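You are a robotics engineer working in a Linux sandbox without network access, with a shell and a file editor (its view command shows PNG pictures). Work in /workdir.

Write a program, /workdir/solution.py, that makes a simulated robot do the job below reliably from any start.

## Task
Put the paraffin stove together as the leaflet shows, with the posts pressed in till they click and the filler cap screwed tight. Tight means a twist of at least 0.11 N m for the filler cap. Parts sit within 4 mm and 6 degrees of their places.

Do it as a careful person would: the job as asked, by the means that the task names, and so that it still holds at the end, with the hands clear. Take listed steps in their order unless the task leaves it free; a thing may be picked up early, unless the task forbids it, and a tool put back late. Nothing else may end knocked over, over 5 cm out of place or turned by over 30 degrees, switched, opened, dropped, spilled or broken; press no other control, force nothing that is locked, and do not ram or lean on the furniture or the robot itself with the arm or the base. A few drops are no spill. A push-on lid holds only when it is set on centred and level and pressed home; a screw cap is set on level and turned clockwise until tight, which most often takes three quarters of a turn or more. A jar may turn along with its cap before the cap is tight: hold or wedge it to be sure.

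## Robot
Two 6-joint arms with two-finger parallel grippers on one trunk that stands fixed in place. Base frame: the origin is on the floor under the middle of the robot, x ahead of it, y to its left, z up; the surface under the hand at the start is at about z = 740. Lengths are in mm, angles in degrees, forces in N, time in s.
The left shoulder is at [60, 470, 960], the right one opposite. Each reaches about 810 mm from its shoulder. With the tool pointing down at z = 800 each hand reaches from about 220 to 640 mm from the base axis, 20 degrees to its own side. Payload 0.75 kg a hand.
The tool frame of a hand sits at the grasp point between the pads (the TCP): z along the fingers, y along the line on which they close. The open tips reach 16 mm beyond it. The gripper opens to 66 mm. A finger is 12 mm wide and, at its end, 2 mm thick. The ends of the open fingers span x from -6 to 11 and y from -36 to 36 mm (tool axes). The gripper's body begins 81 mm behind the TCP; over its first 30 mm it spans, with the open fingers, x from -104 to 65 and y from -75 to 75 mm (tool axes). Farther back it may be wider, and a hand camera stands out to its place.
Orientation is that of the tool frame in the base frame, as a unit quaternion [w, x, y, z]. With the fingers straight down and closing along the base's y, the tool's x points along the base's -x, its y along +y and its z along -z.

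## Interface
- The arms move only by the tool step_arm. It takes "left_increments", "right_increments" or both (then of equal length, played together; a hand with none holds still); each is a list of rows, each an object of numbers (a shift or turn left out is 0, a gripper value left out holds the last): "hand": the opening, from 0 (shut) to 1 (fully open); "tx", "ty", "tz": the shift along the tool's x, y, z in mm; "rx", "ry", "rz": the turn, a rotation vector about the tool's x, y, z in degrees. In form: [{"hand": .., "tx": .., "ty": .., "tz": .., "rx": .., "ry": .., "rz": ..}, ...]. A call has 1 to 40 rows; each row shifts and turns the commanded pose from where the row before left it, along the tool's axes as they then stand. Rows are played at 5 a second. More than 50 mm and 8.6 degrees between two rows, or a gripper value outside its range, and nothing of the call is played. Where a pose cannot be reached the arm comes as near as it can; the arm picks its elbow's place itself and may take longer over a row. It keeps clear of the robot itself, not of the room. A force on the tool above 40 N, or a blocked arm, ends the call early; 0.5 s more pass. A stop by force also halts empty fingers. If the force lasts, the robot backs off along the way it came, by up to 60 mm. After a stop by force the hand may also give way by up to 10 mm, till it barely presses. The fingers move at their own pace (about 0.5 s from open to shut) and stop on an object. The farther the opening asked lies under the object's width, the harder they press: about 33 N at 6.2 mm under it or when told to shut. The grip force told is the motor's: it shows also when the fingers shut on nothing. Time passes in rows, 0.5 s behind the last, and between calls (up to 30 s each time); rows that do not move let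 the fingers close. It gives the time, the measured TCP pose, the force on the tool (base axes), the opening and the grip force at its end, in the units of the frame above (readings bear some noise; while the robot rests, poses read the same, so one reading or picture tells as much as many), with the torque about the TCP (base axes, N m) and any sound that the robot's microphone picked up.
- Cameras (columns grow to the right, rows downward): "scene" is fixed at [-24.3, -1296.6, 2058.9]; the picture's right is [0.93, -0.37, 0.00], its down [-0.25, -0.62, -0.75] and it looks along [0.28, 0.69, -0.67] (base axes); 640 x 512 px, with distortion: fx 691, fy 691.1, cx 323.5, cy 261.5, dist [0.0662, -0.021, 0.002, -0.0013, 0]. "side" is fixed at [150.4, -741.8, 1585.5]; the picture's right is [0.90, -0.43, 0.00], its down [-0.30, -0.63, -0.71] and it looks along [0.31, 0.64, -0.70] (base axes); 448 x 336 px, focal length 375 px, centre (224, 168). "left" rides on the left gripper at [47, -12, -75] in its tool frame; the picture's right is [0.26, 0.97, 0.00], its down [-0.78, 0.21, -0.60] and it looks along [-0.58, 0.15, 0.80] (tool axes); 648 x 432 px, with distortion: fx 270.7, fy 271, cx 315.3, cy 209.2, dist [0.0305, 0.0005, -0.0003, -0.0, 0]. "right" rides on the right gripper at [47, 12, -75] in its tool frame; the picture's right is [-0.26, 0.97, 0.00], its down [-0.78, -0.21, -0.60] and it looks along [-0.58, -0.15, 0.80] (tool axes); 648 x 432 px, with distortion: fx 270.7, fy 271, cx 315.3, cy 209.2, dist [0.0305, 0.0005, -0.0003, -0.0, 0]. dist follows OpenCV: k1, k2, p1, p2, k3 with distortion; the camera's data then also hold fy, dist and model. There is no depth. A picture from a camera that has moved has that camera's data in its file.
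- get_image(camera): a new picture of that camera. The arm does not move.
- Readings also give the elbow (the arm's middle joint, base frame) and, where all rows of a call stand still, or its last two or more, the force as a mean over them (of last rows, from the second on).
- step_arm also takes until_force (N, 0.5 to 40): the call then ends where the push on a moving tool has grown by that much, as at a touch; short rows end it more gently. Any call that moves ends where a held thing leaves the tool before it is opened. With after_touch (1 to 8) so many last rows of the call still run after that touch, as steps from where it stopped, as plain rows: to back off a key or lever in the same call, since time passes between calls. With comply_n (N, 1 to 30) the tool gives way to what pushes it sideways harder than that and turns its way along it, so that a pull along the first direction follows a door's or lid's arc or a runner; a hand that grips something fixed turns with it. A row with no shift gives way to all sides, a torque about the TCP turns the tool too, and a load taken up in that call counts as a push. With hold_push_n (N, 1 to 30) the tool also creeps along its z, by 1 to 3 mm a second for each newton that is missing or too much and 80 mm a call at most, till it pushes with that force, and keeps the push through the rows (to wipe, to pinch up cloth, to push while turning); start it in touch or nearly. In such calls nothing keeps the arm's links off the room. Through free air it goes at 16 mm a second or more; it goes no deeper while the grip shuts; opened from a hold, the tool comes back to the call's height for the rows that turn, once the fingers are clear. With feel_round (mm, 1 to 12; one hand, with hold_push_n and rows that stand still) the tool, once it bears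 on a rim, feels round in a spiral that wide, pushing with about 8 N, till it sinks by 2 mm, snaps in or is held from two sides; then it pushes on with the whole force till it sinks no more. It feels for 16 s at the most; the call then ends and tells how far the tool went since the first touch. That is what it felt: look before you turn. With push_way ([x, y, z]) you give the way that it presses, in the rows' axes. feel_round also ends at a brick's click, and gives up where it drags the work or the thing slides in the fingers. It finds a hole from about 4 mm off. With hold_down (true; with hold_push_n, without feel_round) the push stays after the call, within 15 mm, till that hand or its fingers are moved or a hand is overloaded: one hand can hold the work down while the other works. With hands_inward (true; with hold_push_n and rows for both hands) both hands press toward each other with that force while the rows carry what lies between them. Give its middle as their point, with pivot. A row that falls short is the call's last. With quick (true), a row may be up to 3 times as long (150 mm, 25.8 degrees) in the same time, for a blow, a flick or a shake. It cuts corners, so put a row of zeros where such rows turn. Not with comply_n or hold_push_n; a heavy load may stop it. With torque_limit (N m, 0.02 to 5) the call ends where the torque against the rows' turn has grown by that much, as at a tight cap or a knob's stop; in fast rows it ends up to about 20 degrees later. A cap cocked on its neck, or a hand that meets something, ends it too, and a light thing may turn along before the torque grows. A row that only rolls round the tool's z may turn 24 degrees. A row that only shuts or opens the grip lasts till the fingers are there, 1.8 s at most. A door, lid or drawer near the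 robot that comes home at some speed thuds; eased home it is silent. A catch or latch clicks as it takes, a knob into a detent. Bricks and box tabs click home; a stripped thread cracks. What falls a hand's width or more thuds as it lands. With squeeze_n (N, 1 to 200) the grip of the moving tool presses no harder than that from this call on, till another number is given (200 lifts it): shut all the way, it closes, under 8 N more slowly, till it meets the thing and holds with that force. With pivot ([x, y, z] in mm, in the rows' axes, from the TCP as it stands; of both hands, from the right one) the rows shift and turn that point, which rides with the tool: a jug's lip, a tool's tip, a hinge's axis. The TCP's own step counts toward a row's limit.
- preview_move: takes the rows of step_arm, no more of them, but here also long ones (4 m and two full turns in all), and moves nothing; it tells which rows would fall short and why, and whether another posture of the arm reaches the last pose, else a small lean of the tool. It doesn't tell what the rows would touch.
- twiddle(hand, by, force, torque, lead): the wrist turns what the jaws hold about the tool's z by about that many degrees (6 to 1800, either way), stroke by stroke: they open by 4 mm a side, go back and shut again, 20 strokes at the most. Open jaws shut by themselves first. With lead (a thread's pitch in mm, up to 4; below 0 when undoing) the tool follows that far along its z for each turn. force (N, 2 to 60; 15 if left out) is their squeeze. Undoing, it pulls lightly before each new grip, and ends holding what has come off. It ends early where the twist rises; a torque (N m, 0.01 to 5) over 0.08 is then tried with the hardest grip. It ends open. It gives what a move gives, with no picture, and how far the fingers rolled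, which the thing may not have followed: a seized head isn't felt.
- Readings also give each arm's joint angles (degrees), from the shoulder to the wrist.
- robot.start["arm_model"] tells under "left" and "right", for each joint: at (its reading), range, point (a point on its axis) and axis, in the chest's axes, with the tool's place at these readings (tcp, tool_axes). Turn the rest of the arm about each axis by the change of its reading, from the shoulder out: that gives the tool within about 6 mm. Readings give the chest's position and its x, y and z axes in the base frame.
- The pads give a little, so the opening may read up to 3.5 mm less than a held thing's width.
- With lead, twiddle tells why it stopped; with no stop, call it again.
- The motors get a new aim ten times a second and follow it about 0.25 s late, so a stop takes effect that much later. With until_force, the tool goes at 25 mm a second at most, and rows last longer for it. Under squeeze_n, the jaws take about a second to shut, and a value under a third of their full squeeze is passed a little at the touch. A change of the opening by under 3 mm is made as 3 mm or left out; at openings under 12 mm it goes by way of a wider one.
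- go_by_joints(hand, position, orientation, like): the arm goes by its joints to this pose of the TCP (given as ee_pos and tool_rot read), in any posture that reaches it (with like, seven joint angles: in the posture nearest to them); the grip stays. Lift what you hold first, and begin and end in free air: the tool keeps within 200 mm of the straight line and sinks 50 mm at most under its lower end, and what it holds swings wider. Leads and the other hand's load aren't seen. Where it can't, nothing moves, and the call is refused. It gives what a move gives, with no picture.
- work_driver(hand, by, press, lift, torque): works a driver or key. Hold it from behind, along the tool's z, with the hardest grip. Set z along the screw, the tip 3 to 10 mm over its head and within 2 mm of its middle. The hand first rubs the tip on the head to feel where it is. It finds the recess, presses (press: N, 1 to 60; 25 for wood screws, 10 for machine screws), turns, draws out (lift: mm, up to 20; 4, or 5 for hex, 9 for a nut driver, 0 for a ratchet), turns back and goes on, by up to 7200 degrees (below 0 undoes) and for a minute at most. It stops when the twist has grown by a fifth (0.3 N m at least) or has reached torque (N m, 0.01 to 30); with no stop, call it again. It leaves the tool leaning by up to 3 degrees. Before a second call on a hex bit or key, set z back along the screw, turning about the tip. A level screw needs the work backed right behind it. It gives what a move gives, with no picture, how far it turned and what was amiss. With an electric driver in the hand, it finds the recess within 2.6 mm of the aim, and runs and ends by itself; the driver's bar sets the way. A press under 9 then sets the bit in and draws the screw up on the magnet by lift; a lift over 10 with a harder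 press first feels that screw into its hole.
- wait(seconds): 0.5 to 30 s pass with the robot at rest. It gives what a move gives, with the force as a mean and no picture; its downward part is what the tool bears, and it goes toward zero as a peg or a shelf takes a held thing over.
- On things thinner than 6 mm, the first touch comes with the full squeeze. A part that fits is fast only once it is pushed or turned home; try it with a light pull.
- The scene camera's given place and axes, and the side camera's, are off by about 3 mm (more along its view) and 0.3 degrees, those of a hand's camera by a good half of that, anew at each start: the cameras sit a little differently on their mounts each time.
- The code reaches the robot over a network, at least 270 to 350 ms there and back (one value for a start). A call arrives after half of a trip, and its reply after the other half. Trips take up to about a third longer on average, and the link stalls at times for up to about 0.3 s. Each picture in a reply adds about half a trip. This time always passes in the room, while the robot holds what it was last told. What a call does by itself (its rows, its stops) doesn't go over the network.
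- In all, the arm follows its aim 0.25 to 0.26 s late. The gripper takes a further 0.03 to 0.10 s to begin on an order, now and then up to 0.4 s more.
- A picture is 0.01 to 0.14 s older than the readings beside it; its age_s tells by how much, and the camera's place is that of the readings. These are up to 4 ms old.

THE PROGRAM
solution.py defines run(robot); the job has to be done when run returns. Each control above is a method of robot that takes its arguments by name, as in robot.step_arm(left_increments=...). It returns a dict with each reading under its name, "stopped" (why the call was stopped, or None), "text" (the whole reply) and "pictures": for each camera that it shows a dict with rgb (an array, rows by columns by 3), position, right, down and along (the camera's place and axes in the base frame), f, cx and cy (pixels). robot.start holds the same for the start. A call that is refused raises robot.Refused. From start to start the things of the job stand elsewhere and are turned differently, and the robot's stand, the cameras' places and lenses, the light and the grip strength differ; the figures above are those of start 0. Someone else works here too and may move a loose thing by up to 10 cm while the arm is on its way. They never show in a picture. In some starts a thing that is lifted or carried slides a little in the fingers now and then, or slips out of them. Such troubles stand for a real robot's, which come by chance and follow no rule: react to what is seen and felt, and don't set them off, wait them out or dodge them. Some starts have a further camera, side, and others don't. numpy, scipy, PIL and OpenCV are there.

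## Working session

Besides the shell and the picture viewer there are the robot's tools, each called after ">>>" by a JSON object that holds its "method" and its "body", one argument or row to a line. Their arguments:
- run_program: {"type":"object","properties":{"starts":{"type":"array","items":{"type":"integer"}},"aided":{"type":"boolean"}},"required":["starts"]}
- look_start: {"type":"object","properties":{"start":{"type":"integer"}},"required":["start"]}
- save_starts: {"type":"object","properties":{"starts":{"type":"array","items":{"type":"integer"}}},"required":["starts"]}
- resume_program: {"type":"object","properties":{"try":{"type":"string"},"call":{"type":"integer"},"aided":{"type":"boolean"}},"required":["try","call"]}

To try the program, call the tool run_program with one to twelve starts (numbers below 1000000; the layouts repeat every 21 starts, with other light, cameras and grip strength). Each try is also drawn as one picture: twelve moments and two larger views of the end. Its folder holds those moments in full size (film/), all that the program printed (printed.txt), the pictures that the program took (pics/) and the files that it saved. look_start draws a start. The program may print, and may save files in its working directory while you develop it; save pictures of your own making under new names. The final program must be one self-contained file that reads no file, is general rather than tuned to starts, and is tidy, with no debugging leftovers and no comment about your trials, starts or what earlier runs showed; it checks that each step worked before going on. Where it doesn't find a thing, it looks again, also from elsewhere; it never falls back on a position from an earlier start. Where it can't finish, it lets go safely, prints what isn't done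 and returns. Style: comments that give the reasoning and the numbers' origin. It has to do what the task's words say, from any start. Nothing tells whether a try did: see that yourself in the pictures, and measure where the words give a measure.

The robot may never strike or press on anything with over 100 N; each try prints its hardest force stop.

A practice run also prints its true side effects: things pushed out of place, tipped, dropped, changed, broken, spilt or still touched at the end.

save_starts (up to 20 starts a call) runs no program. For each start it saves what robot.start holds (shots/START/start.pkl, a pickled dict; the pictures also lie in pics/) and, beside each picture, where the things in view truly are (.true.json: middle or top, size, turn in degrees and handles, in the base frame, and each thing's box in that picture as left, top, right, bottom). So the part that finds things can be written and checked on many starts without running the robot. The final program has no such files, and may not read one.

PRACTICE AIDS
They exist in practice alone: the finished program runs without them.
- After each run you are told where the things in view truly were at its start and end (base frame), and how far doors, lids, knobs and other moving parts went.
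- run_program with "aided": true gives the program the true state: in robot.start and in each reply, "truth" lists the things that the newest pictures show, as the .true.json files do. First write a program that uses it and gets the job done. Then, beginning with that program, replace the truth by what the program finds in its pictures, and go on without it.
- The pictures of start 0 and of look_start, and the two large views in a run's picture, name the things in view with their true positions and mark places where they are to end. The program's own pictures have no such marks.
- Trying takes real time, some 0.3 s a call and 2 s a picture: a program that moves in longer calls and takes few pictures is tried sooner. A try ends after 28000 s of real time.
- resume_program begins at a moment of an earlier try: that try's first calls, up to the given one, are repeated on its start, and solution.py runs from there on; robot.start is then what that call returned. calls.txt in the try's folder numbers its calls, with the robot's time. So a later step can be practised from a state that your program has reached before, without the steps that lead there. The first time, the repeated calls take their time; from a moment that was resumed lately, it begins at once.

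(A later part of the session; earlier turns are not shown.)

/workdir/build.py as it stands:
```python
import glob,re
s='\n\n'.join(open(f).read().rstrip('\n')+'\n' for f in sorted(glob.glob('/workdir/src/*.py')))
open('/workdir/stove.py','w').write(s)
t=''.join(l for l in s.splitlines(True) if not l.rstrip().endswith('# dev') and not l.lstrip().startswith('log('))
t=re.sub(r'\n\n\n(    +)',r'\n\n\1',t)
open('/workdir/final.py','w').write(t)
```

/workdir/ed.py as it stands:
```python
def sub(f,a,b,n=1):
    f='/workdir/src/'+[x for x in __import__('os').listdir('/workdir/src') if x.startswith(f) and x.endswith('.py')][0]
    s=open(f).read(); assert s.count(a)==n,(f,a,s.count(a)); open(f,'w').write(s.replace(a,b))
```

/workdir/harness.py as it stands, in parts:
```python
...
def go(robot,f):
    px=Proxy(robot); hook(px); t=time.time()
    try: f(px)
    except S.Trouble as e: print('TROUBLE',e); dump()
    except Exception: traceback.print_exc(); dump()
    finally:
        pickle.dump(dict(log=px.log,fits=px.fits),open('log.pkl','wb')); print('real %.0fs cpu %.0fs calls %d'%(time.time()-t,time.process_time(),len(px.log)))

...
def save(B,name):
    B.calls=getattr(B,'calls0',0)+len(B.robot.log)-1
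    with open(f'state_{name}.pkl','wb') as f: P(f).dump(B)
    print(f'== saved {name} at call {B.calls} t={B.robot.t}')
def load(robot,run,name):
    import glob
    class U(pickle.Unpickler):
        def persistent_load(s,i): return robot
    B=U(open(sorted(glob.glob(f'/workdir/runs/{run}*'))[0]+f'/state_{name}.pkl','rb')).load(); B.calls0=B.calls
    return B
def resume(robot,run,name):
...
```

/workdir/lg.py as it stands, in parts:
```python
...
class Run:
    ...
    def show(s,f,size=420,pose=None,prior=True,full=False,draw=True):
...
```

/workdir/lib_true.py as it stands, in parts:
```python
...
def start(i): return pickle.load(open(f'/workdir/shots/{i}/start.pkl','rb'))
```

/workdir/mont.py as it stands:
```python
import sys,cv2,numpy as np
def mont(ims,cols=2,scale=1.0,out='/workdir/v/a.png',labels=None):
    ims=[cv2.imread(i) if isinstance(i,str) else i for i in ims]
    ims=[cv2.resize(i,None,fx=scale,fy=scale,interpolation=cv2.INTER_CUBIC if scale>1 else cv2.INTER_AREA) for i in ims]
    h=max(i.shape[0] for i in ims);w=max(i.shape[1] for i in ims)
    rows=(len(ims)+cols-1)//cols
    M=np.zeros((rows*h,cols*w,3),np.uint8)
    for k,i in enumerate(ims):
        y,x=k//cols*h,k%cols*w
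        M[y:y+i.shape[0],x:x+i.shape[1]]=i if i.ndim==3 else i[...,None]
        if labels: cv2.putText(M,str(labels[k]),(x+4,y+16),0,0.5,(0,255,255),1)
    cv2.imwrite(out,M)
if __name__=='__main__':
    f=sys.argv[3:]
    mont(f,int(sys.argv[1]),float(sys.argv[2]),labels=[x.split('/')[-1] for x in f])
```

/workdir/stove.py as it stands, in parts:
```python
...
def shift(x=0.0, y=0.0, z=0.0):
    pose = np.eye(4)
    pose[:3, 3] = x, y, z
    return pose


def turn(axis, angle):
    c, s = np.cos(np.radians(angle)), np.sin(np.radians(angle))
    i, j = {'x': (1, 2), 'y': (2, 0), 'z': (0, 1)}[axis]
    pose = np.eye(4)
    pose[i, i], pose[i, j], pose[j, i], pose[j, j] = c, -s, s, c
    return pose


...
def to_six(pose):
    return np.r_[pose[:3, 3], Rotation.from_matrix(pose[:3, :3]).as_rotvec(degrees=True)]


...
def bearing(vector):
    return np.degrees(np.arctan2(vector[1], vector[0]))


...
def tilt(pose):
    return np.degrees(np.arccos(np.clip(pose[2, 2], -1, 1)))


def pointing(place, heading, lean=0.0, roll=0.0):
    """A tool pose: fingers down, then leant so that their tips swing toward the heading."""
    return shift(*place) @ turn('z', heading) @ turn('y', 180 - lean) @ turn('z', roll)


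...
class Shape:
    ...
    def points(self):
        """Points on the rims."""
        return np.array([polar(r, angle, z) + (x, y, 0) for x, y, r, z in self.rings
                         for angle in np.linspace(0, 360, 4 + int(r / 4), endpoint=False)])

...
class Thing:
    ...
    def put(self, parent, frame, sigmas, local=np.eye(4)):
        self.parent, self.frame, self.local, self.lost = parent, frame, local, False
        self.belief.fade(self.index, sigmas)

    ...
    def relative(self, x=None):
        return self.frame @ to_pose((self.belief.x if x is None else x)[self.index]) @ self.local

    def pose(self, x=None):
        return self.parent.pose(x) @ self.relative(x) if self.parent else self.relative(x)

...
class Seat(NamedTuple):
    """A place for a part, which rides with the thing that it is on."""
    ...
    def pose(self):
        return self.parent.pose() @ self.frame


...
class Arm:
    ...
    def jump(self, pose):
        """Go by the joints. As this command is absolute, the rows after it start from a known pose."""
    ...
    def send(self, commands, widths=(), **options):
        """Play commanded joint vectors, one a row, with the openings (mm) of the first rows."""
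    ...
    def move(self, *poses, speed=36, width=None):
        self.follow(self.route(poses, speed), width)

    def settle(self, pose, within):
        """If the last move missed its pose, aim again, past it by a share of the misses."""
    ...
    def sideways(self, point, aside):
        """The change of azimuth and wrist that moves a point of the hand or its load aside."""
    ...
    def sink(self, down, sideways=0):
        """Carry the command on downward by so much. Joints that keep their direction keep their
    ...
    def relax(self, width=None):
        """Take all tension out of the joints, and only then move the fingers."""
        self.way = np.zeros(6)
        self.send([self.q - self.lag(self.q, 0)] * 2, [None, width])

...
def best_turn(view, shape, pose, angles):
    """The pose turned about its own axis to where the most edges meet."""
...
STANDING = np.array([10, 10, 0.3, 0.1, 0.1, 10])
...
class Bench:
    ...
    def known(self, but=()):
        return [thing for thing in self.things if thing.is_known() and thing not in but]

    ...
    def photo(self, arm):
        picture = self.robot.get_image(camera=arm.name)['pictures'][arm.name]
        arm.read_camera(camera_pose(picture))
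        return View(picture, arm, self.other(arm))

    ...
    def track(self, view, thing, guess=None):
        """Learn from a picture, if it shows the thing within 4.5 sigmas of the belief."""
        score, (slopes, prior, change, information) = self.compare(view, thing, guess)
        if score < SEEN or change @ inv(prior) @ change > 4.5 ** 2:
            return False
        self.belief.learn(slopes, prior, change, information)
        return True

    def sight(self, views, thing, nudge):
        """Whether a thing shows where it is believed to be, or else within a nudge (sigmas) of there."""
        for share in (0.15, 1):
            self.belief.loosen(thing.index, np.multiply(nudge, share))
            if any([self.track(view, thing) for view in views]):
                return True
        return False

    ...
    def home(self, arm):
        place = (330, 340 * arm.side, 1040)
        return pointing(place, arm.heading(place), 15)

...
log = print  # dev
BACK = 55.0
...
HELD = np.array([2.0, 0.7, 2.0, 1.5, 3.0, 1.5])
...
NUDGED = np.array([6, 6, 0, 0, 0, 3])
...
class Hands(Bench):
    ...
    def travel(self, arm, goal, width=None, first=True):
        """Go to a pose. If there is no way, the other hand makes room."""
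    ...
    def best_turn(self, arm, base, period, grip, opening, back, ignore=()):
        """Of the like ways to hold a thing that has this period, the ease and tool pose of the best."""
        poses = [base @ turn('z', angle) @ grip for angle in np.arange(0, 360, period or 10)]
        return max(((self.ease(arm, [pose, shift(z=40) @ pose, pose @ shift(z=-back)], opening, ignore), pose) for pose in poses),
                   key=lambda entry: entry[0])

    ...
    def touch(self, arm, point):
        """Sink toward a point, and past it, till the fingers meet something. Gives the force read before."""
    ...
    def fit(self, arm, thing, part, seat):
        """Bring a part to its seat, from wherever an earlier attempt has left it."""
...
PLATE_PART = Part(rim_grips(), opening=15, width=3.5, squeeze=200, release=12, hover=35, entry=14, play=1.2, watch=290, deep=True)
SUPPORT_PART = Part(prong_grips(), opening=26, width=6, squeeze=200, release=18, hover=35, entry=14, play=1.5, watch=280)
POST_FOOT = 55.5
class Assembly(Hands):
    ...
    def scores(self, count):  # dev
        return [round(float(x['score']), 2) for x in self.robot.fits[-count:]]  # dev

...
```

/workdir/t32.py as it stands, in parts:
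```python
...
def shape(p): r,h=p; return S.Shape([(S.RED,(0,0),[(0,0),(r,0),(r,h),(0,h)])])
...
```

View /workdir/v/a.png

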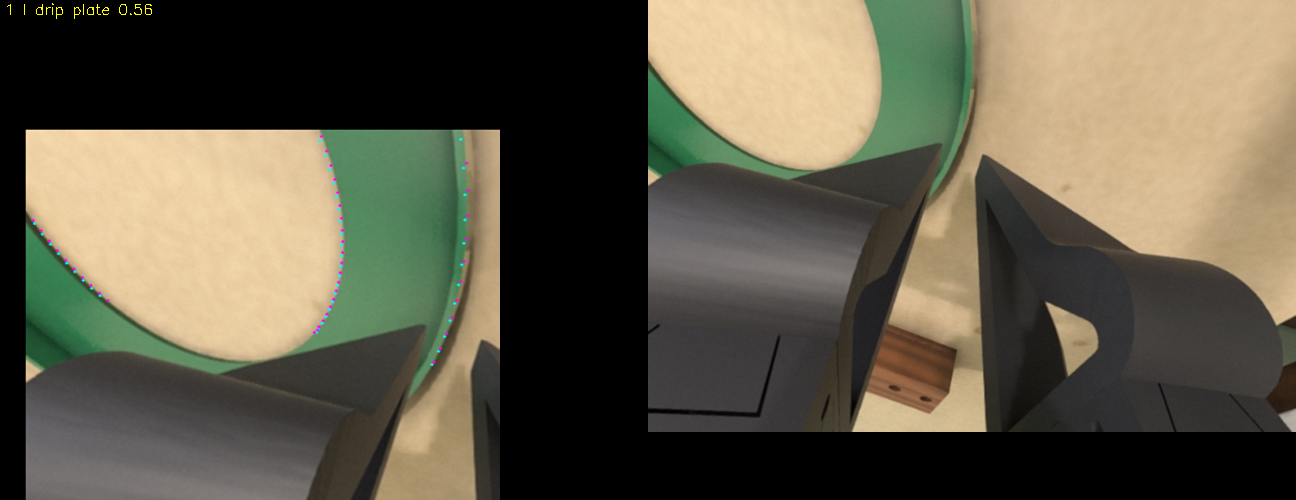

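```bash
cd /workdir; cat > solution.py <<'E'
import sys; sys.path.insert(0,'/workdir')
from harness import *
from stove import *
def f(robot):
    B=resume(robot,'029_start0','posts'); L,R=B.left,B.right; th=B.plate
    B.travel(R,B.home(R))
    def rim(lean,r,z): return pointing((-r,0,z),0,lean,90)@shift(z=-16)
    for k,(lean,r) in enumerate(((0,114),(4,113.5),(10,112.5),(-4,114),(0,114),(4,113.5),(10,112.5))):
        grip=rim(lean,r,2); opening=15
        e,take=max((B.best_turn(L,th.pose(),0,turn('z',3*k)@grip@turn('z',r),opening,BACK,[th,R,B.table]) for r in (0,180)),key=lambda x:x[0]); g=inv(th.pose())@take
        B.travel(L,take@shift(z=-BACK),width=opening); th.put(B.table,th.relative(),STANDING*(.5,.5,1,1,1,.3)); B.sight([B.photo(L)],th,NUDGED*2); pose=th.pose()@g
        L.move(shift(z=12)@pose,speed=20); L.settle(shift(z=12)@pose,1.5); B.touch(L,pose[:3,3])
        print('lean',lean,round(e,1),'contact',(inv(th.pose())@L.pose()-g)[:3,3],L.force)
        try:
            L.relax(); print('  relaxed',(inv(th.pose())@L.pose()-g)[:3,3],L.force)
            L.grip(0,squeeze_n=7); print('  closed',L.opening,(inv(th.pose())@L.pose()-g)[:3,3],L.torque,L.force)
            L.grip(0,squeeze_n=200); print('  closed',L.opening,(inv(th.pose())@L.pose()-g)[:3,3],L.torque,L.force); p0=L.pose()
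            loc=inv(L.pose())@th.pose()
            L.move(shift(z=35)@L.pose(),speed=10); rel=th.relative(); th.put(L,np.eye(4),HELD+(0,0,0,4,0,0),loc); ok=B.track(B.photo(L),th); print('  held',ok,B.belief.x[th.index],B.scores(1),'tilt',to_six(turn('z',-bearing(th.pose()[:3,3]-L.pose()[:3,3]))@th.pose()@turn('z',0))[3:] if 0 else tilt(th.pose()).round(1),'dz',(th.pose()[2,3]-L.pose()[2,3]).round(1))
            out=[]
            for sq in (200,24,20,17,14):
                L.send([L.command]*4,[0],squeeze_n=sq); out.append((robot.log[-1][2]['left_grasp_force'],L.opening,float(norm(L.torque[:2]).round(2))))
                if L.opening>out[0][1]+1.5: break
            print('   ',out)
            L.move(p0,speed=10)
        except Trouble as t: print(t); L.jump(L.pose())
        if th.parent is L: th.put(B.table,rel,STANDING)
        L.relax(opening); L.move(L.pose()@shift(z=-BACK))
def run(robot): go(robot,f)
E
```

```text
(no output)
```

>>> {"method": "resume_program", "body": {
  "try": "029_start0",
  "call": 494
}}

```text
start 0: the program ran to its end; ended at 1240 s after 138 calls; force stops 1, the hardest at 40 N; side effects: none; picture: runs/033_start0/film.png
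truly, at the start (base frame, mm): stove tank middle [494.0, 38.0, 790.0], turned -94.0 degrees; wick middle [569.0, 321.0, 803.0], turned -96.0 degrees; wick middle [565.0, 287.0, 803.0], turned -96.0 degrees; wick middle [562.0, 253.0, 803.0], turned -96.0 degrees; wick middle [559.0, 219.0, 803.0], turned -96.0 degrees; wick middle [604.0, 317.0, 803.0], turned -96.0 degrees; wick middle [601.0, 283.0, 803.0], turned -96.0 degrees; wick middle [598.0, 249.0, 803.0], turned -96.0 degrees; wick middle [594.0, 216.0, 803.0], turned -96.0 degrees; narrow sleeve middle [385.0, -161.0, 780.0], turned -94.0 degrees; wide sleeve middle [548.0, -320.0, 780.0], turned -76.0 degrees; heat jacket middle [544.0, -176.0, 780.0], turned -90.0 degrees; flame spreader middle [292.0, -81.0, 752.0], turned -85.0 degrees; drip plate middle [366.0, 308.0, 748.0], turned -89.0 degrees; pot support middle [359.0, -334.0, 756.0], turned -92.0 degrees; post middle [622.0, 465.0, 814.0], turned -95.0 degrees
truly, at the end (base frame, mm): stove tank middle [494.0, 39.0, 790.0], turned -94.0 degrees; narrow sleeve middle [495.0, 39.0, 872.0], turned 53.0 degrees; wide sleeve middle [495.0, 40.0, 872.0], turned 68.0 degrees; heat jacket middle [494.0, 38.0, 872.0], turned -99.0 degrees; flame spreader middle [496.0, 40.0, 916.0], turned 32.0 degrees; drip plate middle [347.0, 330.0, 748.0], turned -80.0 degrees; pot support middle [359.0, -334.0, 756.0], turned -92.0 degrees; post middle [440.0, -43.0, 864.0], turned -125.0 degrees; post middle [592.0, 32.0, 864.0], turned -125.0 degrees; post middle [451.0, 126.0, 864.0], turned -124.0 degrees; filler cap middle [400.0, 45.0, 805.0], turned -2.0 degrees; wick block middle [575.0, 266.0, 760.0], turned -90.0 degrees; post block middle [618.0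, 433.0, 760.0], turned -95.0 degrees
.5 -0.4 -0.9]
  held True [ 0.64 -0.64  0.45 -6.5  -1.14  0.58] [0.62] tilt 6.8 dz -31.2
    [(33.2, 1.5, 0.36), (22.0, 2.1, 0.23), (20.9, 2.1, 0.25), (16.8, 2.2, 0.14), (13.3, 2.2, 0.17)]
miss [-0.57  0.75 -1.32] [-0.06  0.24 -0.    0.24  0.05 -0.18] [ 0.09 -0.45 -0.22 -0.05]
miss [ 1.67 -1.42  2.02] [ 0.   -0.05 -0.38  0.13  0.41  0.05] [ 0.09 -0.51 -0.21 -0.02]
miss [-1.02  1.11 -1.53] [ 0.08  0.18  0.05 -0.14 -0.05  0.04] [ 0.11 -0.5  -0.2  -0.02]
lean 0 11.8 contact [ 0.41 -0.39 -1.25] [-2.5  1.5 15.6]
  relaxed [ 0.3  -0.48 -1.15] [-1.2  0.3  0.7]
  closed 2.0 [ 0.47 -0.8  -1.05] [-0.01 -0.04 -0.04] [0.  0.6 0.7]
  closed 1.5 [ 0.5  -0.75 -0.97] [-0.05 -0.01  0.  ] [ 0.4  0.7 -0.2]
  held True [ 2.66  0.63  0.03  2.08 -0.58 -2.92] [0.55] tilt 2.1 dz -21.3
    [(33.0, 1.5, 0.35), (20.2, 2.9, 0.19), (20.1, 2.9, 0.21), (19.7, 2.9, 0.25), (13.6, 3.1, 0.18)]
miss [-1.91  0.46  0.14] [-0.21 -0.13  0.18 -0.12  0.16 -0.07] [ 0.11 -0.54 -0.25  0.04]
miss [ 1.   -0.3  -0.88] [ 0.03  0.3  -0.26 -0.19  0.28  0.22] [ 0.16 -0.57 -0.23  0.06]
lean 4 11.8 contact [-0.97  0.15  3.31] [-2.5  0.6 10.3]
  relaxed [-1.1 -0.   3.3] [0.  2.1 5.7]
  closed 2.4 [-1.1  0.   3.4] [-0.21  0.35 -0.05] [0.6 0.6 0.7]
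  closed 2.0 [-1.19  0.01  3.5 ] [-0.29  0.51 -0.01] [1.1 0.4 0.3]
  held True [-0.32 -0.31  0.4   7.97 -0.26  0.38] [0.38] tilt 8.1 dz -38.0
    [(33.0, 3.1, 0.3), (20.3, 3.4, 0.26), (20.9, 3.4, 0.21), (16.8, 3.4, 0.23), (14.0, 3.5, 0.2)]
miss [-0.68 -0.55  0.22] [ 0.02 -0.1   0.03 -0.55 -0.08  0.57] [ 0.19 -0.57 -0.25  0.08]
lean 10 10.9 contact [ 0.32 -2.79 11.8 ] [-5.9  5.1 27. ]
  relaxed [ 0.22 -3.28 12.32] [-2.3  1.6  8.8]
  [135] !! step_arm stopped in row 1 (left hand): the force on the tool passed its limit at 40 N (the readings are from after the stop) (hand on the robot's body); the commanded pose is now the measured one ['stops so far: 1, the hardest at 40 N', "stopped in row 1 (left hand): the force on the tool passed its limit at 40 N (the readings are from after the stop) (hand on the robot's body); the commanded pose is now the measured one"]
stopped in row 1 (left hand): the force on the tool passed its limit at 40 N (the readings are from after the stop) (hand on the robot's body); the commanded pose is now the measured one
  [136] !! go_by_joints None ['stops so far: 1, the hardest at 40 N']
  [137] !! step_arm None ['stops so far: 1, the hardest at 40 N']
  [138] !! step_arm None ['stops so far: 1, the hardest at 40 N']
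real 240s cpu 5s calls 139
```

```bash
cd /workdir; grep -v '^miss' runs/033_start0/printed.txt | cut -c1-200
```

```text
lean 0 11.8 contact [-0.08 -0.59 -0.89] [-3.7  5.6 17.8]
  relaxed [-0.18 -0.59 -0.89] [-0.1  0.3 -1.3]
  closed 1.8 [-0.5  -1.   -0.79] [-0.07 -0.04 -0.1 ] [ 1.1 -0.7  0.7]
  closed 1.5 [-0.56 -0.88 -0.8 ] [-0.1  -0.11 -0.09] [ 0.9 -0.2 -0.5]
  held True [ 1.39  0.1   0.71  1.59 -0.21 -1.57] [0.54] tilt 1.8 dz -21.5
    [(33.1, 1.5, 0.38), (19.3, 2.9, 0.21), (19.7, 2.9, 0.25), (20.0, 2.9, 0.23), (13.3, 3.1, 0.19)]
lean 4 11.8 contact [ 0.34  0.89 -1.67] [-1.1  2.3  8.5]
  relaxed [ 0.34  0.89 -1.67] [0.  0.3 2.4]
  closed 3.4 [ 0.15  0.68 -1.18] [-0.04  0.06 -0.04] [ 0.  -0.6  0.7]
  closed 2.8 [-0.06  0.58 -1.18] [-0.29  0.21 -0.04] [ 0.9  0.  -0.1]
  held True [ 1.73  1.21 -0.09 -0.05 -0.81 -1.99] [0.56] tilt 0.6 dz -16.5
    [(33.6, 2.8, 0.33), (21.0, 4.6, 0.29)]
lean 10 11.0 contact [ 2.04 -2.2  -1.59] [ 2.2  3.8 12.6]
  relaxed [ 2.06 -1.57 -1.71] [ 2.6 -0.8 -1.5]
  closed 3.4 [ 2.27 -1.67 -1.5 ] [-0.16  0.29  0.01] [ 1.7 -1.4  0.4]
  closed 3.1 [ 2.27 -1.67 -1.5 ] [-0.12  0.32  0.03] [ 1.5 -0.5  0. ]
  held True [ 0.17 -0.01 -2.18  0.15 -0.45 -0.23] [0.45] tilt 0.3 dz -14.6
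    [(33.0, 2.9, 0.4), (20.3, 4.9, 0.23)]
lean -4 11.9 contact [ 0.96 -0.01 -0.62] [-3.5  1.1 12.5]
  relaxed [ 0.99  0.06 -0.71] [ 0.4 -1.1  2.9]
  closed 2.7 [ 0.75  0.46 -0.6 ] [-0.1  -0.11  0.08] [ 0.2 -0.7 -0.1]
  closed 2.2 [ 0.85  0.46 -0.5 ] [-0.25  0.28  0.22] [ 2.5 -0.4 -0.9]
  held True [ 0.64 -0.64  0.45 -6.5  -1.14  0.58] [0.62] tilt 6.8 dz -31.2
    [(33.2, 1.5, 0.36), (22.0, 2.1, 0.23), (20.9, 2.1, 0.25), (16.8, 2.2, 0.14), (13.3, 2.2, 0.17)]
lean 0 11.8 contact [ 0.41 -0.39 -1.25] [-2.5  1.5 15.6]
  relaxed [ 0.3  -0.48 -1.15] [-1.2  0.3  0.7]
  closed 2.0 [ 0.47 -0.8  -1.05] [-0.01 -0.04 -0.04] [0.  0.6 0.7]
  closed 1.5 [ 0.5  -0.75 -0.97] [-0.05 -0.01  0.  ] [ 0.4  0.7 -0.2]
  held True [ 2.66  0.63  0.03  2.08 -0.58 -2.92] [0.55] tilt 2.1 dz -21.3
    [(33.0, 1.5, 0.35), (20.2, 2.9, 0.19), (20.1, 2.9, 0.21), (19.7, 2.9, 0.25), (13.6, 3.1, 0.18)]
lean 4 11.8 contact [-0.97  0.15  3.31] [-2.5  0.6 10.3]
  relaxed [-1.1 -0.   3.3] [0.  2.1 5.7]
  closed 2.4 [-1.1  0.   3.4] [-0.21  0.35 -0.05] [0.6 0.6 0.7]
  closed 2.0 [-1.19  0.01  3.5 ] [-0.29  0.51 -0.01] [1.1 0.4 0.3]
  held True [-0.32 -0.31  0.4   7.97 -0.26  0.38] [0.38] tilt 8.1 dz -38.0
    [(33.0, 3.1, 0.3), (20.3, 3.4, 0.26), (20.9, 3.4, 0.21), (16.8, 3.4, 0.23), (14.0, 3.5, 0.2)]
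lean 10 10.9 contact [ 0.32 -2.79 11.8 ] [-5.9  5.1 27. ]
  relaxed [ 0.22 -3.28 12.32] [-2.3  1.6  8.8]
  [135] !! step_arm stopped in row 1 (left hand): the force on the tool passed its limit at 40 N (the readings are from after the stop) (hand on the robot's body); the commanded pose is now the measur
stopped in row 1 (left hand): the force on the tool passed its limit at 40 N (the readings are from after the stop) (hand on the robot's body); the commanded pose is now the measured one
  [136] !! go_by_joints None ['stops so far: 1, the hardest at 40 N']
  [137] !! step_arm None ['stops so far: 1, the hardest at 40 N']
  [138] !! step_arm None ['stops so far: 1, the hardest at 40 N']
real 240s cpu 5s calls 139
```

```bash
cd /workdir; python3 - <<'E'
from lg import *
r=Run('033')
for i,(n,kw,rep) in list(enumerate(r.log))[-14:]:
    print(i,n,rep.get('t'),rep.get('left_ee_pos'),rep.get('left_ft_force'),rep.get('left_opening'),rep.get('left_joint angles'),rep.get('left_tool_rot'))
for i,(n,kw,rep) in enumerate(r.log):
    if kw.get('squeeze_n')==7: print(i,rep.get('left_ee_pos'),rep.get('left_joint angles'))
E
ls runs/033_start0/film; python3 mont.py 2 1 runs/033_start0/film/1[01]*
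```

```text
125 step_arm 1218.9 [246.9, 278.2, 798.1] [0.8, -1.0, -1.5] 3.5 [46.5, 9.1, 0.0, 137.0, -1.8, 35.6, -2.4] [-0.01, 0.426, 0.905, 0.013]
126 step_arm 1221.6 [248.8, 278.8, 765.2] [-2.3, 0.6, 3.6] 2.2 [46.5, 15.7, 0.0, 137.6, -3.3, 28.3, -0.5] [-0.006, 0.422, 0.906, 0.017]
127 step_arm 1223.1 [248.9, 278.7, 765.3] [0.1, 0.5, 0.0] 15.3 [46.5, 15.7, 0.0, 137.5, -3.3, 28.3, -0.5] [-0.006, 0.421, 0.907, 0.017]
128 step_arm 1225.1 [244.1, 274.1, 820.2] [-0.5, 0.4, -0.1] 15.3 [47.3, 5.0, 0.0, 136.2, -1.2, 40.0, -2.4] [-0.007, 0.427, 0.904, 0.01]
129 step_arm 1227.4 [242.6, 269.6, 813.4] [-0.3, 1.0, -0.1] 15.3 [53.1, 7.1, 0.0, 135.7, -11.6, 40.0, 14.2] [0.015, 0.406, 0.911, 0.066]
130 get_image None None None None None None
131 step_arm 1230.4 [251.6, 275.1, 773.0] [-0.8, 0.0, 2.6] 15.3 [51.3, 14.9, 0.0, 136.7, -15.7, 30.9, 17.6] [0.02, 0.401, 0.913, 0.068]
132 step_arm 1231.7 [252.2, 274.3, 772.2] [-4.6, 3.2, 17.5] 15.3 [51.3, 15.0, 0.0, 136.7, -15.8, 30.6, 17.2] [0.022, 0.405, 0.912, 0.067]
133 step_arm 1232.9 [253.2, 273.2, 772.5] [-5.9, 5.1, 27.0] 15.3 [51.4, 15.0, 0.0, 136.7, -16.5, 30.1, 17.2] [0.026, 0.411, 0.909, 0.067]
134 step_arm 1234.2 [253.2, 272.7, 773.0] [-2.3, 1.6, 8.8] 15.3 [51.4, 14.9, 0.0, 136.7, -16.3, 30.1, 16.8] [0.027, 0.412, 0.908, 0.065]
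135 step_arm 1235.7 [253.8, 271.4, 773.8] [0.8, -0.1, 0.5] 0.0 [51.5, 14.7, 0.0, 136.7, -16.4, 29.9, 16.7] [0.03, 0.414, 0.907, 0.064]
136 go_by_joints 1236.8 [253.9, 271.3, 773.8] [0.2, -1.2, -0.5] 0.0 [51.5, 14.7, 0.0, 136.8, -16.4, 29.9, 16.7] [0.029, 0.415, 0.907, 0.064]
137 step_arm 1238.1 [253.9, 271.4, 773.8] [0.4, -1.5, -0.2] 15.0 [51.5, 14.7, 0.0, 136.8, -16.4, 29.8, 16.7] [0.03, 0.415, 0.907, 0.064]
138 step_arm 1240.2 [243.6, 267.1, 827.3] [0.0, -0.4, -0.4] 15.0 [53.2, 4.0, 0.0, 135.9, -11.1, 41.0, 11.8] [0.028, 0.42, 0.905, 0.057]
12 [280.4, 239.6, 761.0] [44.7, 21.9, 0.0, 126.6, 4.5, 33.1, -0.5]
36 [269.0, 254.7, 760.4] [47.0, 20.1, 0.0, 130.5, -3.3, 31.2, 3.3]
55 [261.5, 273.5, 759.3] [50.2, 18.1, 0.0, 136.1, -18.5, 27.2, 14.0]
73 [392.0, 434.6, 759.8] [7.3, 23.4, 0.0, 123.9, -3.7, 33.5, 0.9]
97 [278.9, 246.2, 761.0] [44.1, 21.3, 0.0, 127.8, 4.5, 32.6, 5.2]
117 [249.7, 279.0, 764.8] [46.4, 15.8, 0.0, 137.5, -3.4, 28.2, -1.0]
135 [253.8, 271.4, 773.8] [51.5, 14.7, 0.0, 136.7, -16.4, 29.9, 16.7]
00_1002s.png
01_1002s.png
02_1055s.png
03_1055s.png
04_1112s.png
05_1112s.png
06_1172s.png
07_1172s.png
08_1234s.png
09_1234s.png
10_1240s.png
11_1240s.png
```

View /workdir/v/a.png

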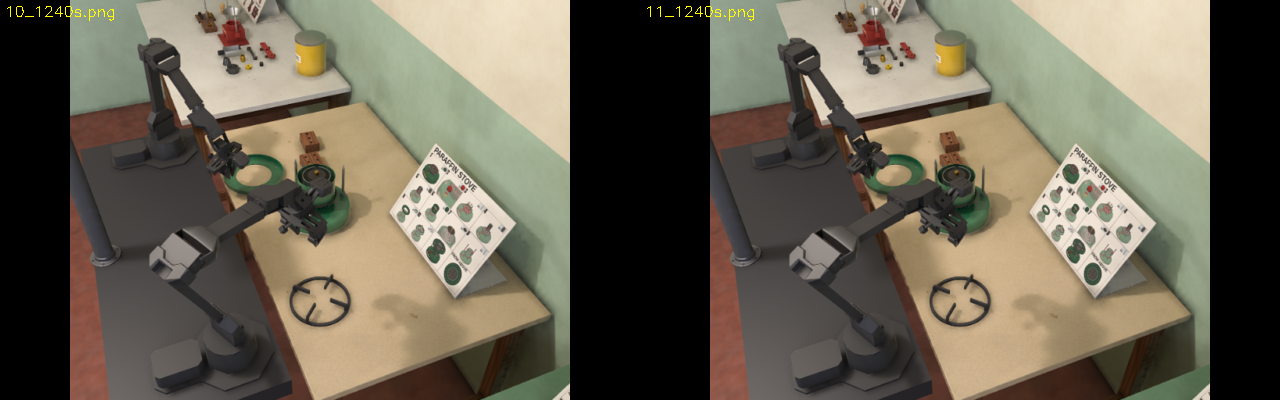

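```bash
cd /workdir; ls shots | tr '\n' ' '; python3 - <<'E'
import pickle,glob,cv2,numpy as np
from mont import mont
ims=[];lab=[]
for s in range(0,21):
    try: d=pickle.load(open(f'shots/{s}/start.pkl','rb'))
    except Exception as e: continue
    print(s,{k:np.round(v['position']).tolist() for k,v in d['pictures'].items() if k in('scene','side')})
E
```

```text
0 1 10 11 12 13 14 15 16 17 18 19 2 20 21 22 23 24 25 26 27 28 29 3 30 31 32 33 34 35 36 37 38 39 4 5 6 7 8 9 0 {'scene': [-24.0, -1297.0, 2059.0], 'side': [150.0, -742.0, 1586.0]}
1 {'scene': [294.0, -788.0, 1998.0], 'side': [821.0, 691.0, 1998.0]}
2 {'scene': [192.0, 874.0, 1473.0], 'side': [241.0, -856.0, 1473.0]}
3 {'scene': [404.0, -786.0, 1599.0], 'side': [739.0, 717.0, 1599.0]}
4 {'scene': [173.0, -824.0, 1401.0], 'side': [306.0, 867.0, 1401.0]}
5 {'scene': [297.0, -747.0, 1553.0], 'side': [-289.0, 817.0, 1772.0]}
6 {'scene': [-19.0, -1087.0, 1744.0], 'side': [-1027.0, 1241.0, 2265.0]}
7 {'scene': [-24.0, 1029.0, 2057.0], 'side': [116.0, -527.0, 1791.0]}
8 {'scene': [77.0, 815.0, 1952.0], 'side': [-72.0, -418.0, 1685.0]}
9 {'scene': [98.0, -758.0, 1487.0], 'side': [-118.0, -1342.0, 1905.0]}
10 {'scene': [207.0, -799.0, 2063.0], 'side': [-184.0, 940.0, 2346.0]}
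11 {'scene': [228.0, -917.0, 1453.0], 'side': [112.0, -1537.0, 1861.0]}
12 {'scene': [192.0, -622.0, 1674.0], 'side': [36.0, 589.0, 1674.0]}
13 {'scene': [154.0, -655.0, 1696.0], 'side': [-9.0, -1190.0, 2196.0]}
14 {'scene': [-556.0, -819.0, 2162.0], 'side': [633.0, -678.0, 1641.0]}
15 {'scene': [257.0, -850.0, 1467.0], 'side': [-547.0, -683.0, 1651.0]}
16 {'scene': [239.0, -776.0, 1556.0], 'side': [-517.0, 1253.0, 1878.0]}
17 {'scene': [48.0, -1179.0, 2237.0], 'side': [171.0, -769.0, 1599.0]}
18 {'scene': [-52.0, -1407.0, 2065.0], 'side': [830.0, 510.0, 1721.0]}
19 {'scene': [1.0, 746.0, 2015.0], 'side': [232.0, -583.0, 1738.0]}
20 {'scene': [171.0, -603.0, 1689.0], 'side': [67.0, 823.0, 1953.0]}
```

```bash
cd /workdir; cat > t39.py <<'E'
import pickle,cv2,numpy as np,sys
from mont import mont
X,Z,Y=map(float,sys.argv[1:4])
def proj(p,P):
    P=np.array(P,float)-p['position']; R=np.c_[p['right'],p['down'],p['along']]; c=P@R
    K=np.array([[p['f'],0,p['cx']],[0,p.get('fy',p['f']),p['cy']],[0,0,1]])
    return cv2.projectPoints(c,np.zeros(3),np.zeros(3),K,np.array(p.get('dist',np.zeros(5)),float))[0][:,0]
ims=[]
for s,c in ((0,'scene'),(3,'scene'),(1,'side'),(2,'scene'),(18,'side'),(14,'side')):
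    p=pickle.load(open(f'shots/{s}/start.pkl','rb'))['pictures'][c]; im=cv2.resize(p['rgb'][...,::-1].copy(),(640,512 if c=='scene' else 480)); k=640/p['rgb'].shape[1]
    pts=[(X,y,Z) for y in np.linspace(-Y,Y,40)]+[(x,y,Z) for y in(-Y,Y) for x in np.linspace(-100,X,10)]
    for u in proj(p,pts)*k: cv2.circle(im,(int(u[0]*16),int(u[1]*16)),16,(255,0,255),-1,cv2.LINE_AA,4)
    ims.append(im)
mont(ims,3,0.9)
E
python3 t39.py 190 820 620
```

```text
(no output)
```

View /workdir/v/a.png

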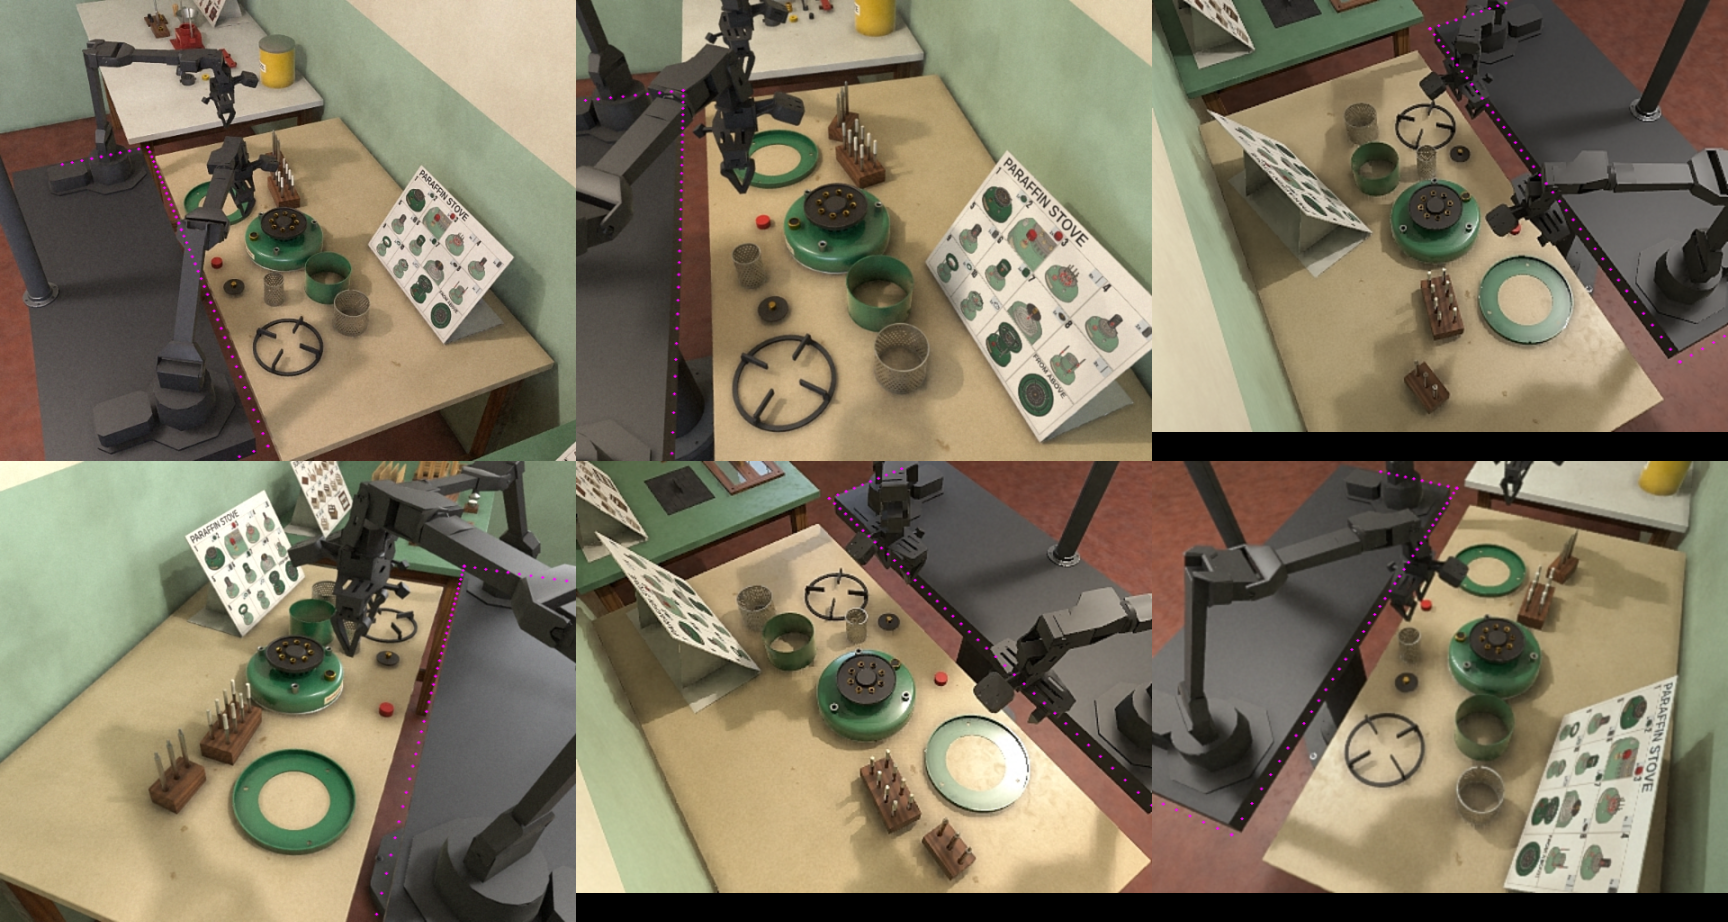

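```bash
cd /workdir; python3 - <<'E'
from ed import sub
sub('g',"""        for thing in self.known([arm.held]):
            local""","""        # The robot's own platform ends at x = 190 and z = 835; on it each arm has a round foot.
        least = min(least, np.maximum(points[:, 0] - 190, points[:, 2] - 835).min() - 5,
                    norm(points[:, :2] - arm.base[:2, 3], axis=1).min() - 110)
        for thing in self.known([arm.held]):
            local""")
sub('g',"""            self.touch(arm, pose[:3, 3])
""","""            self.touch(arm, pose[:3, 3])
            # Fingers that shut fast while they bear on something dig in.
            arm.relax()
            arm.grip(0, squeeze_n=7)
""")
sub('g',"arm.sink(3, arm.sideways(tcp, 0.6 * (point - tcp)[:2]))","arm.sink(np.clip(tcp[2] - point[2], 2, 4), arm.sideways(tcp, 0.6 * (point - tcp)[:2]))")
sub('g',"max(arm.opening - 3, 0.4 * arm.opening)","max(arm.opening - 3, 0.3 * arm.opening)")
sub('h',"pointing((-112.5, 0, 2), 0, 10, roll)","pointing((-113.2, 0, 2), 0, 6, roll)")
sub('h',"width=3.5, squeeze=200","width=3, squeeze=200")
E
python3 build.py
cat > solution.py <<'E'
import sys; sys.path.insert(0,'/workdir')
from harness import *
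from stove import *
def f(robot):
    B=resume(robot,'029_start0','posts'); L,R=B.left,B.right
    B.fit(L,B.plate,PLATE_PART,Seat(B.tank,shift(z=POST_FOOT+122)))
    save(B,'plate')
    B.fit(R,B.support,SUPPORT_PART,Seat(B.tank,shift(z=POST_FOOT+125)))
def run(robot): go(robot,f)
E
```

```text
(no output)
```

>>> {"method": "resume_program", "body": {
  "try": "029_start0",
  "call": 494
}}

```text
start 0: the program ran to its end; ended at 1106 s after 52 calls; force stops 0; side effects: none; picture: runs/034_start0/film.png
truly, at the start (base frame, mm): stove tank middle [494.0, 38.0, 790.0], turned -94.0 degrees; wick middle [569.0, 321.0, 803.0], turned -96.0 degrees; wick middle [565.0, 287.0, 803.0], turned -96.0 degrees; wick middle [562.0, 253.0, 803.0], turned -96.0 degrees; wick middle [559.0, 219.0, 803.0], turned -96.0 degrees; wick middle [604.0, 317.0, 803.0], turned -96.0 degrees; wick middle [601.0, 283.0, 803.0], turned -96.0 degrees; wick middle [598.0, 249.0, 803.0], turned -96.0 degrees; wick middle [594.0, 216.0, 803.0], turned -96.0 degrees; narrow sleeve middle [385.0, -161.0, 780.0], turned -94.0 degrees; wide sleeve middle [548.0, -320.0, 780.0], turned -76.0 degrees; heat jacket middle [544.0, -176.0, 780.0], turned -90.0 degrees; flame spreader middle [292.0, -81.0, 752.0], turned -85.0 degrees; drip plate middle [366.0, 308.0, 748.0], turned -89.0 degrees; pot support middle [359.0, -334.0, 756.0], turned -92.0 degrees; post middle [622.0, 465.0, 814.0], turned -95.0 degrees
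truly, at the end (base frame, mm): stove tank middle [494.0, 39.0, 790.0], turned -94.0 degrees; wick middle [482.0, 75.0, 803.0], turned -47.0 degrees; wick middle [506.0, 3.0, 803.0], turned -58.0 degrees; wick middle [529.0, 22.0, 803.0], turned -92.0 degrees; narrow sleeve middle [495.0, 39.0, 872.0], turned 53.0 degrees; wide sleeve middle [496.0, 40.0, 872.0], turned 68.0 degrees; heat jacket middle [494.0, 38.0, 872.0], turned -99.0 degrees; flame spreader middle [496.0, 40.0, 916.0], turned 32.0 degrees; drip plate middle [494.0, 38.0, 926.0], turned -94.0 degrees; pot support middle [497.0, 40.0, 937.0], turned 176.0 degrees; post middle [440.0, -43.0, 864.0], turned -125.0 degrees; post middle [592.0, 32.0, 864.0], turned -125.0 degrees; post middle [451.0, 126.0, 864.0], turned -124.0 degrees; filler cap middle [400.0, 45.0, 805.0], turned -2.0 degrees; wick block middle [575.0, 266.0, 760.0], turned -90.0 degrees
plan drip plate left 15.1 6.0 [ -3.  32. 118. -17.  32.   3.] [-31.  50.  43. -10.  85. -31.]
making room for right
miss [-3.56  0.18 -0.06] [-0.04 -0.28  0.56  0.07 -0.   -0.37] [ 0.13 -0.55 -0.15 -0.06]
miss [0.04 0.26 1.15] [ 0.05 -0.37  0.33 -0.01  0.11 -0.13] [ 0.08 -0.5  -0.18 -0.09]
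grasp [-0.77 -0.07  1.59] opening 3.1 [0.56]
held drip plate [ 1.27 -1.37  1.28  0.69  0.01  2.06] [0.2, 0.21, 0.2, 0.39] [501.6   38.32  -3.64]
  lower 0.9,0.5,3.4 0.4,0.1,1.3 -0.4,0.0,-0.8 -0.5,0.5,-4.6 -0.5,0.7,-14.1 -0.5,0.6,-14.2 -0.2,0.4,-14.6/4 0.1,0.7,-16.2/9 z -2.2 tilt 0.4 [-1.1  3.4  7.8]
check drip plate [-0.3  -0.29  1.27 -0.26  0.04 -0.36] [0.26, 0.16, 0.25, 0.62]
== saved plate at call 525 t=1059.0
plan pot support right -2.0 35.0 [   2.   47.   94.   31.   68. -148.] [51. 46. 56. -6. 46. 14.]
miss [ 0.32 -0.97  0.62] [-0.11 -0.39  0.4   0.   -0.53 -0.06] [ 0.13 -0.21 -0.04  0.11]
grasp [ 0.61  0.85 -1.05] opening 5.7 [0.62, 0.36]
held pot support [ 0.6   0.09 -0.51  0.36 -0.42  0.31] [0.27, 0.0, 0.24, 0.16] [501.18  37.79  -3.7 ]
  lower -1.1,-1.0,0.5 -0.4,-0.7,-0.9 -0.6,-0.2,-2.4 -0.2,0.3,-4.7 -0.5,0.4,-10.3 2.0,0.8,-11.9/3 2.1,1.8,-13.1/10 z 0.9 tilt 0.2 [ 1.  -0.8  7.6]
check pot support [ 1.29  1.67  1.3  -0.   -0.02 -0.12] [0.28, 0.0, 0.18, 0.18]
real 140s cpu 5s calls 53
```

```bash
cd /workdir; python3 - <<'E'
from lg import *
r=Run('034')
mont([r.show(f,size=400,prior=False) for f in r.fits[1:]],cols=4)
E
```

```text
(no output)
```

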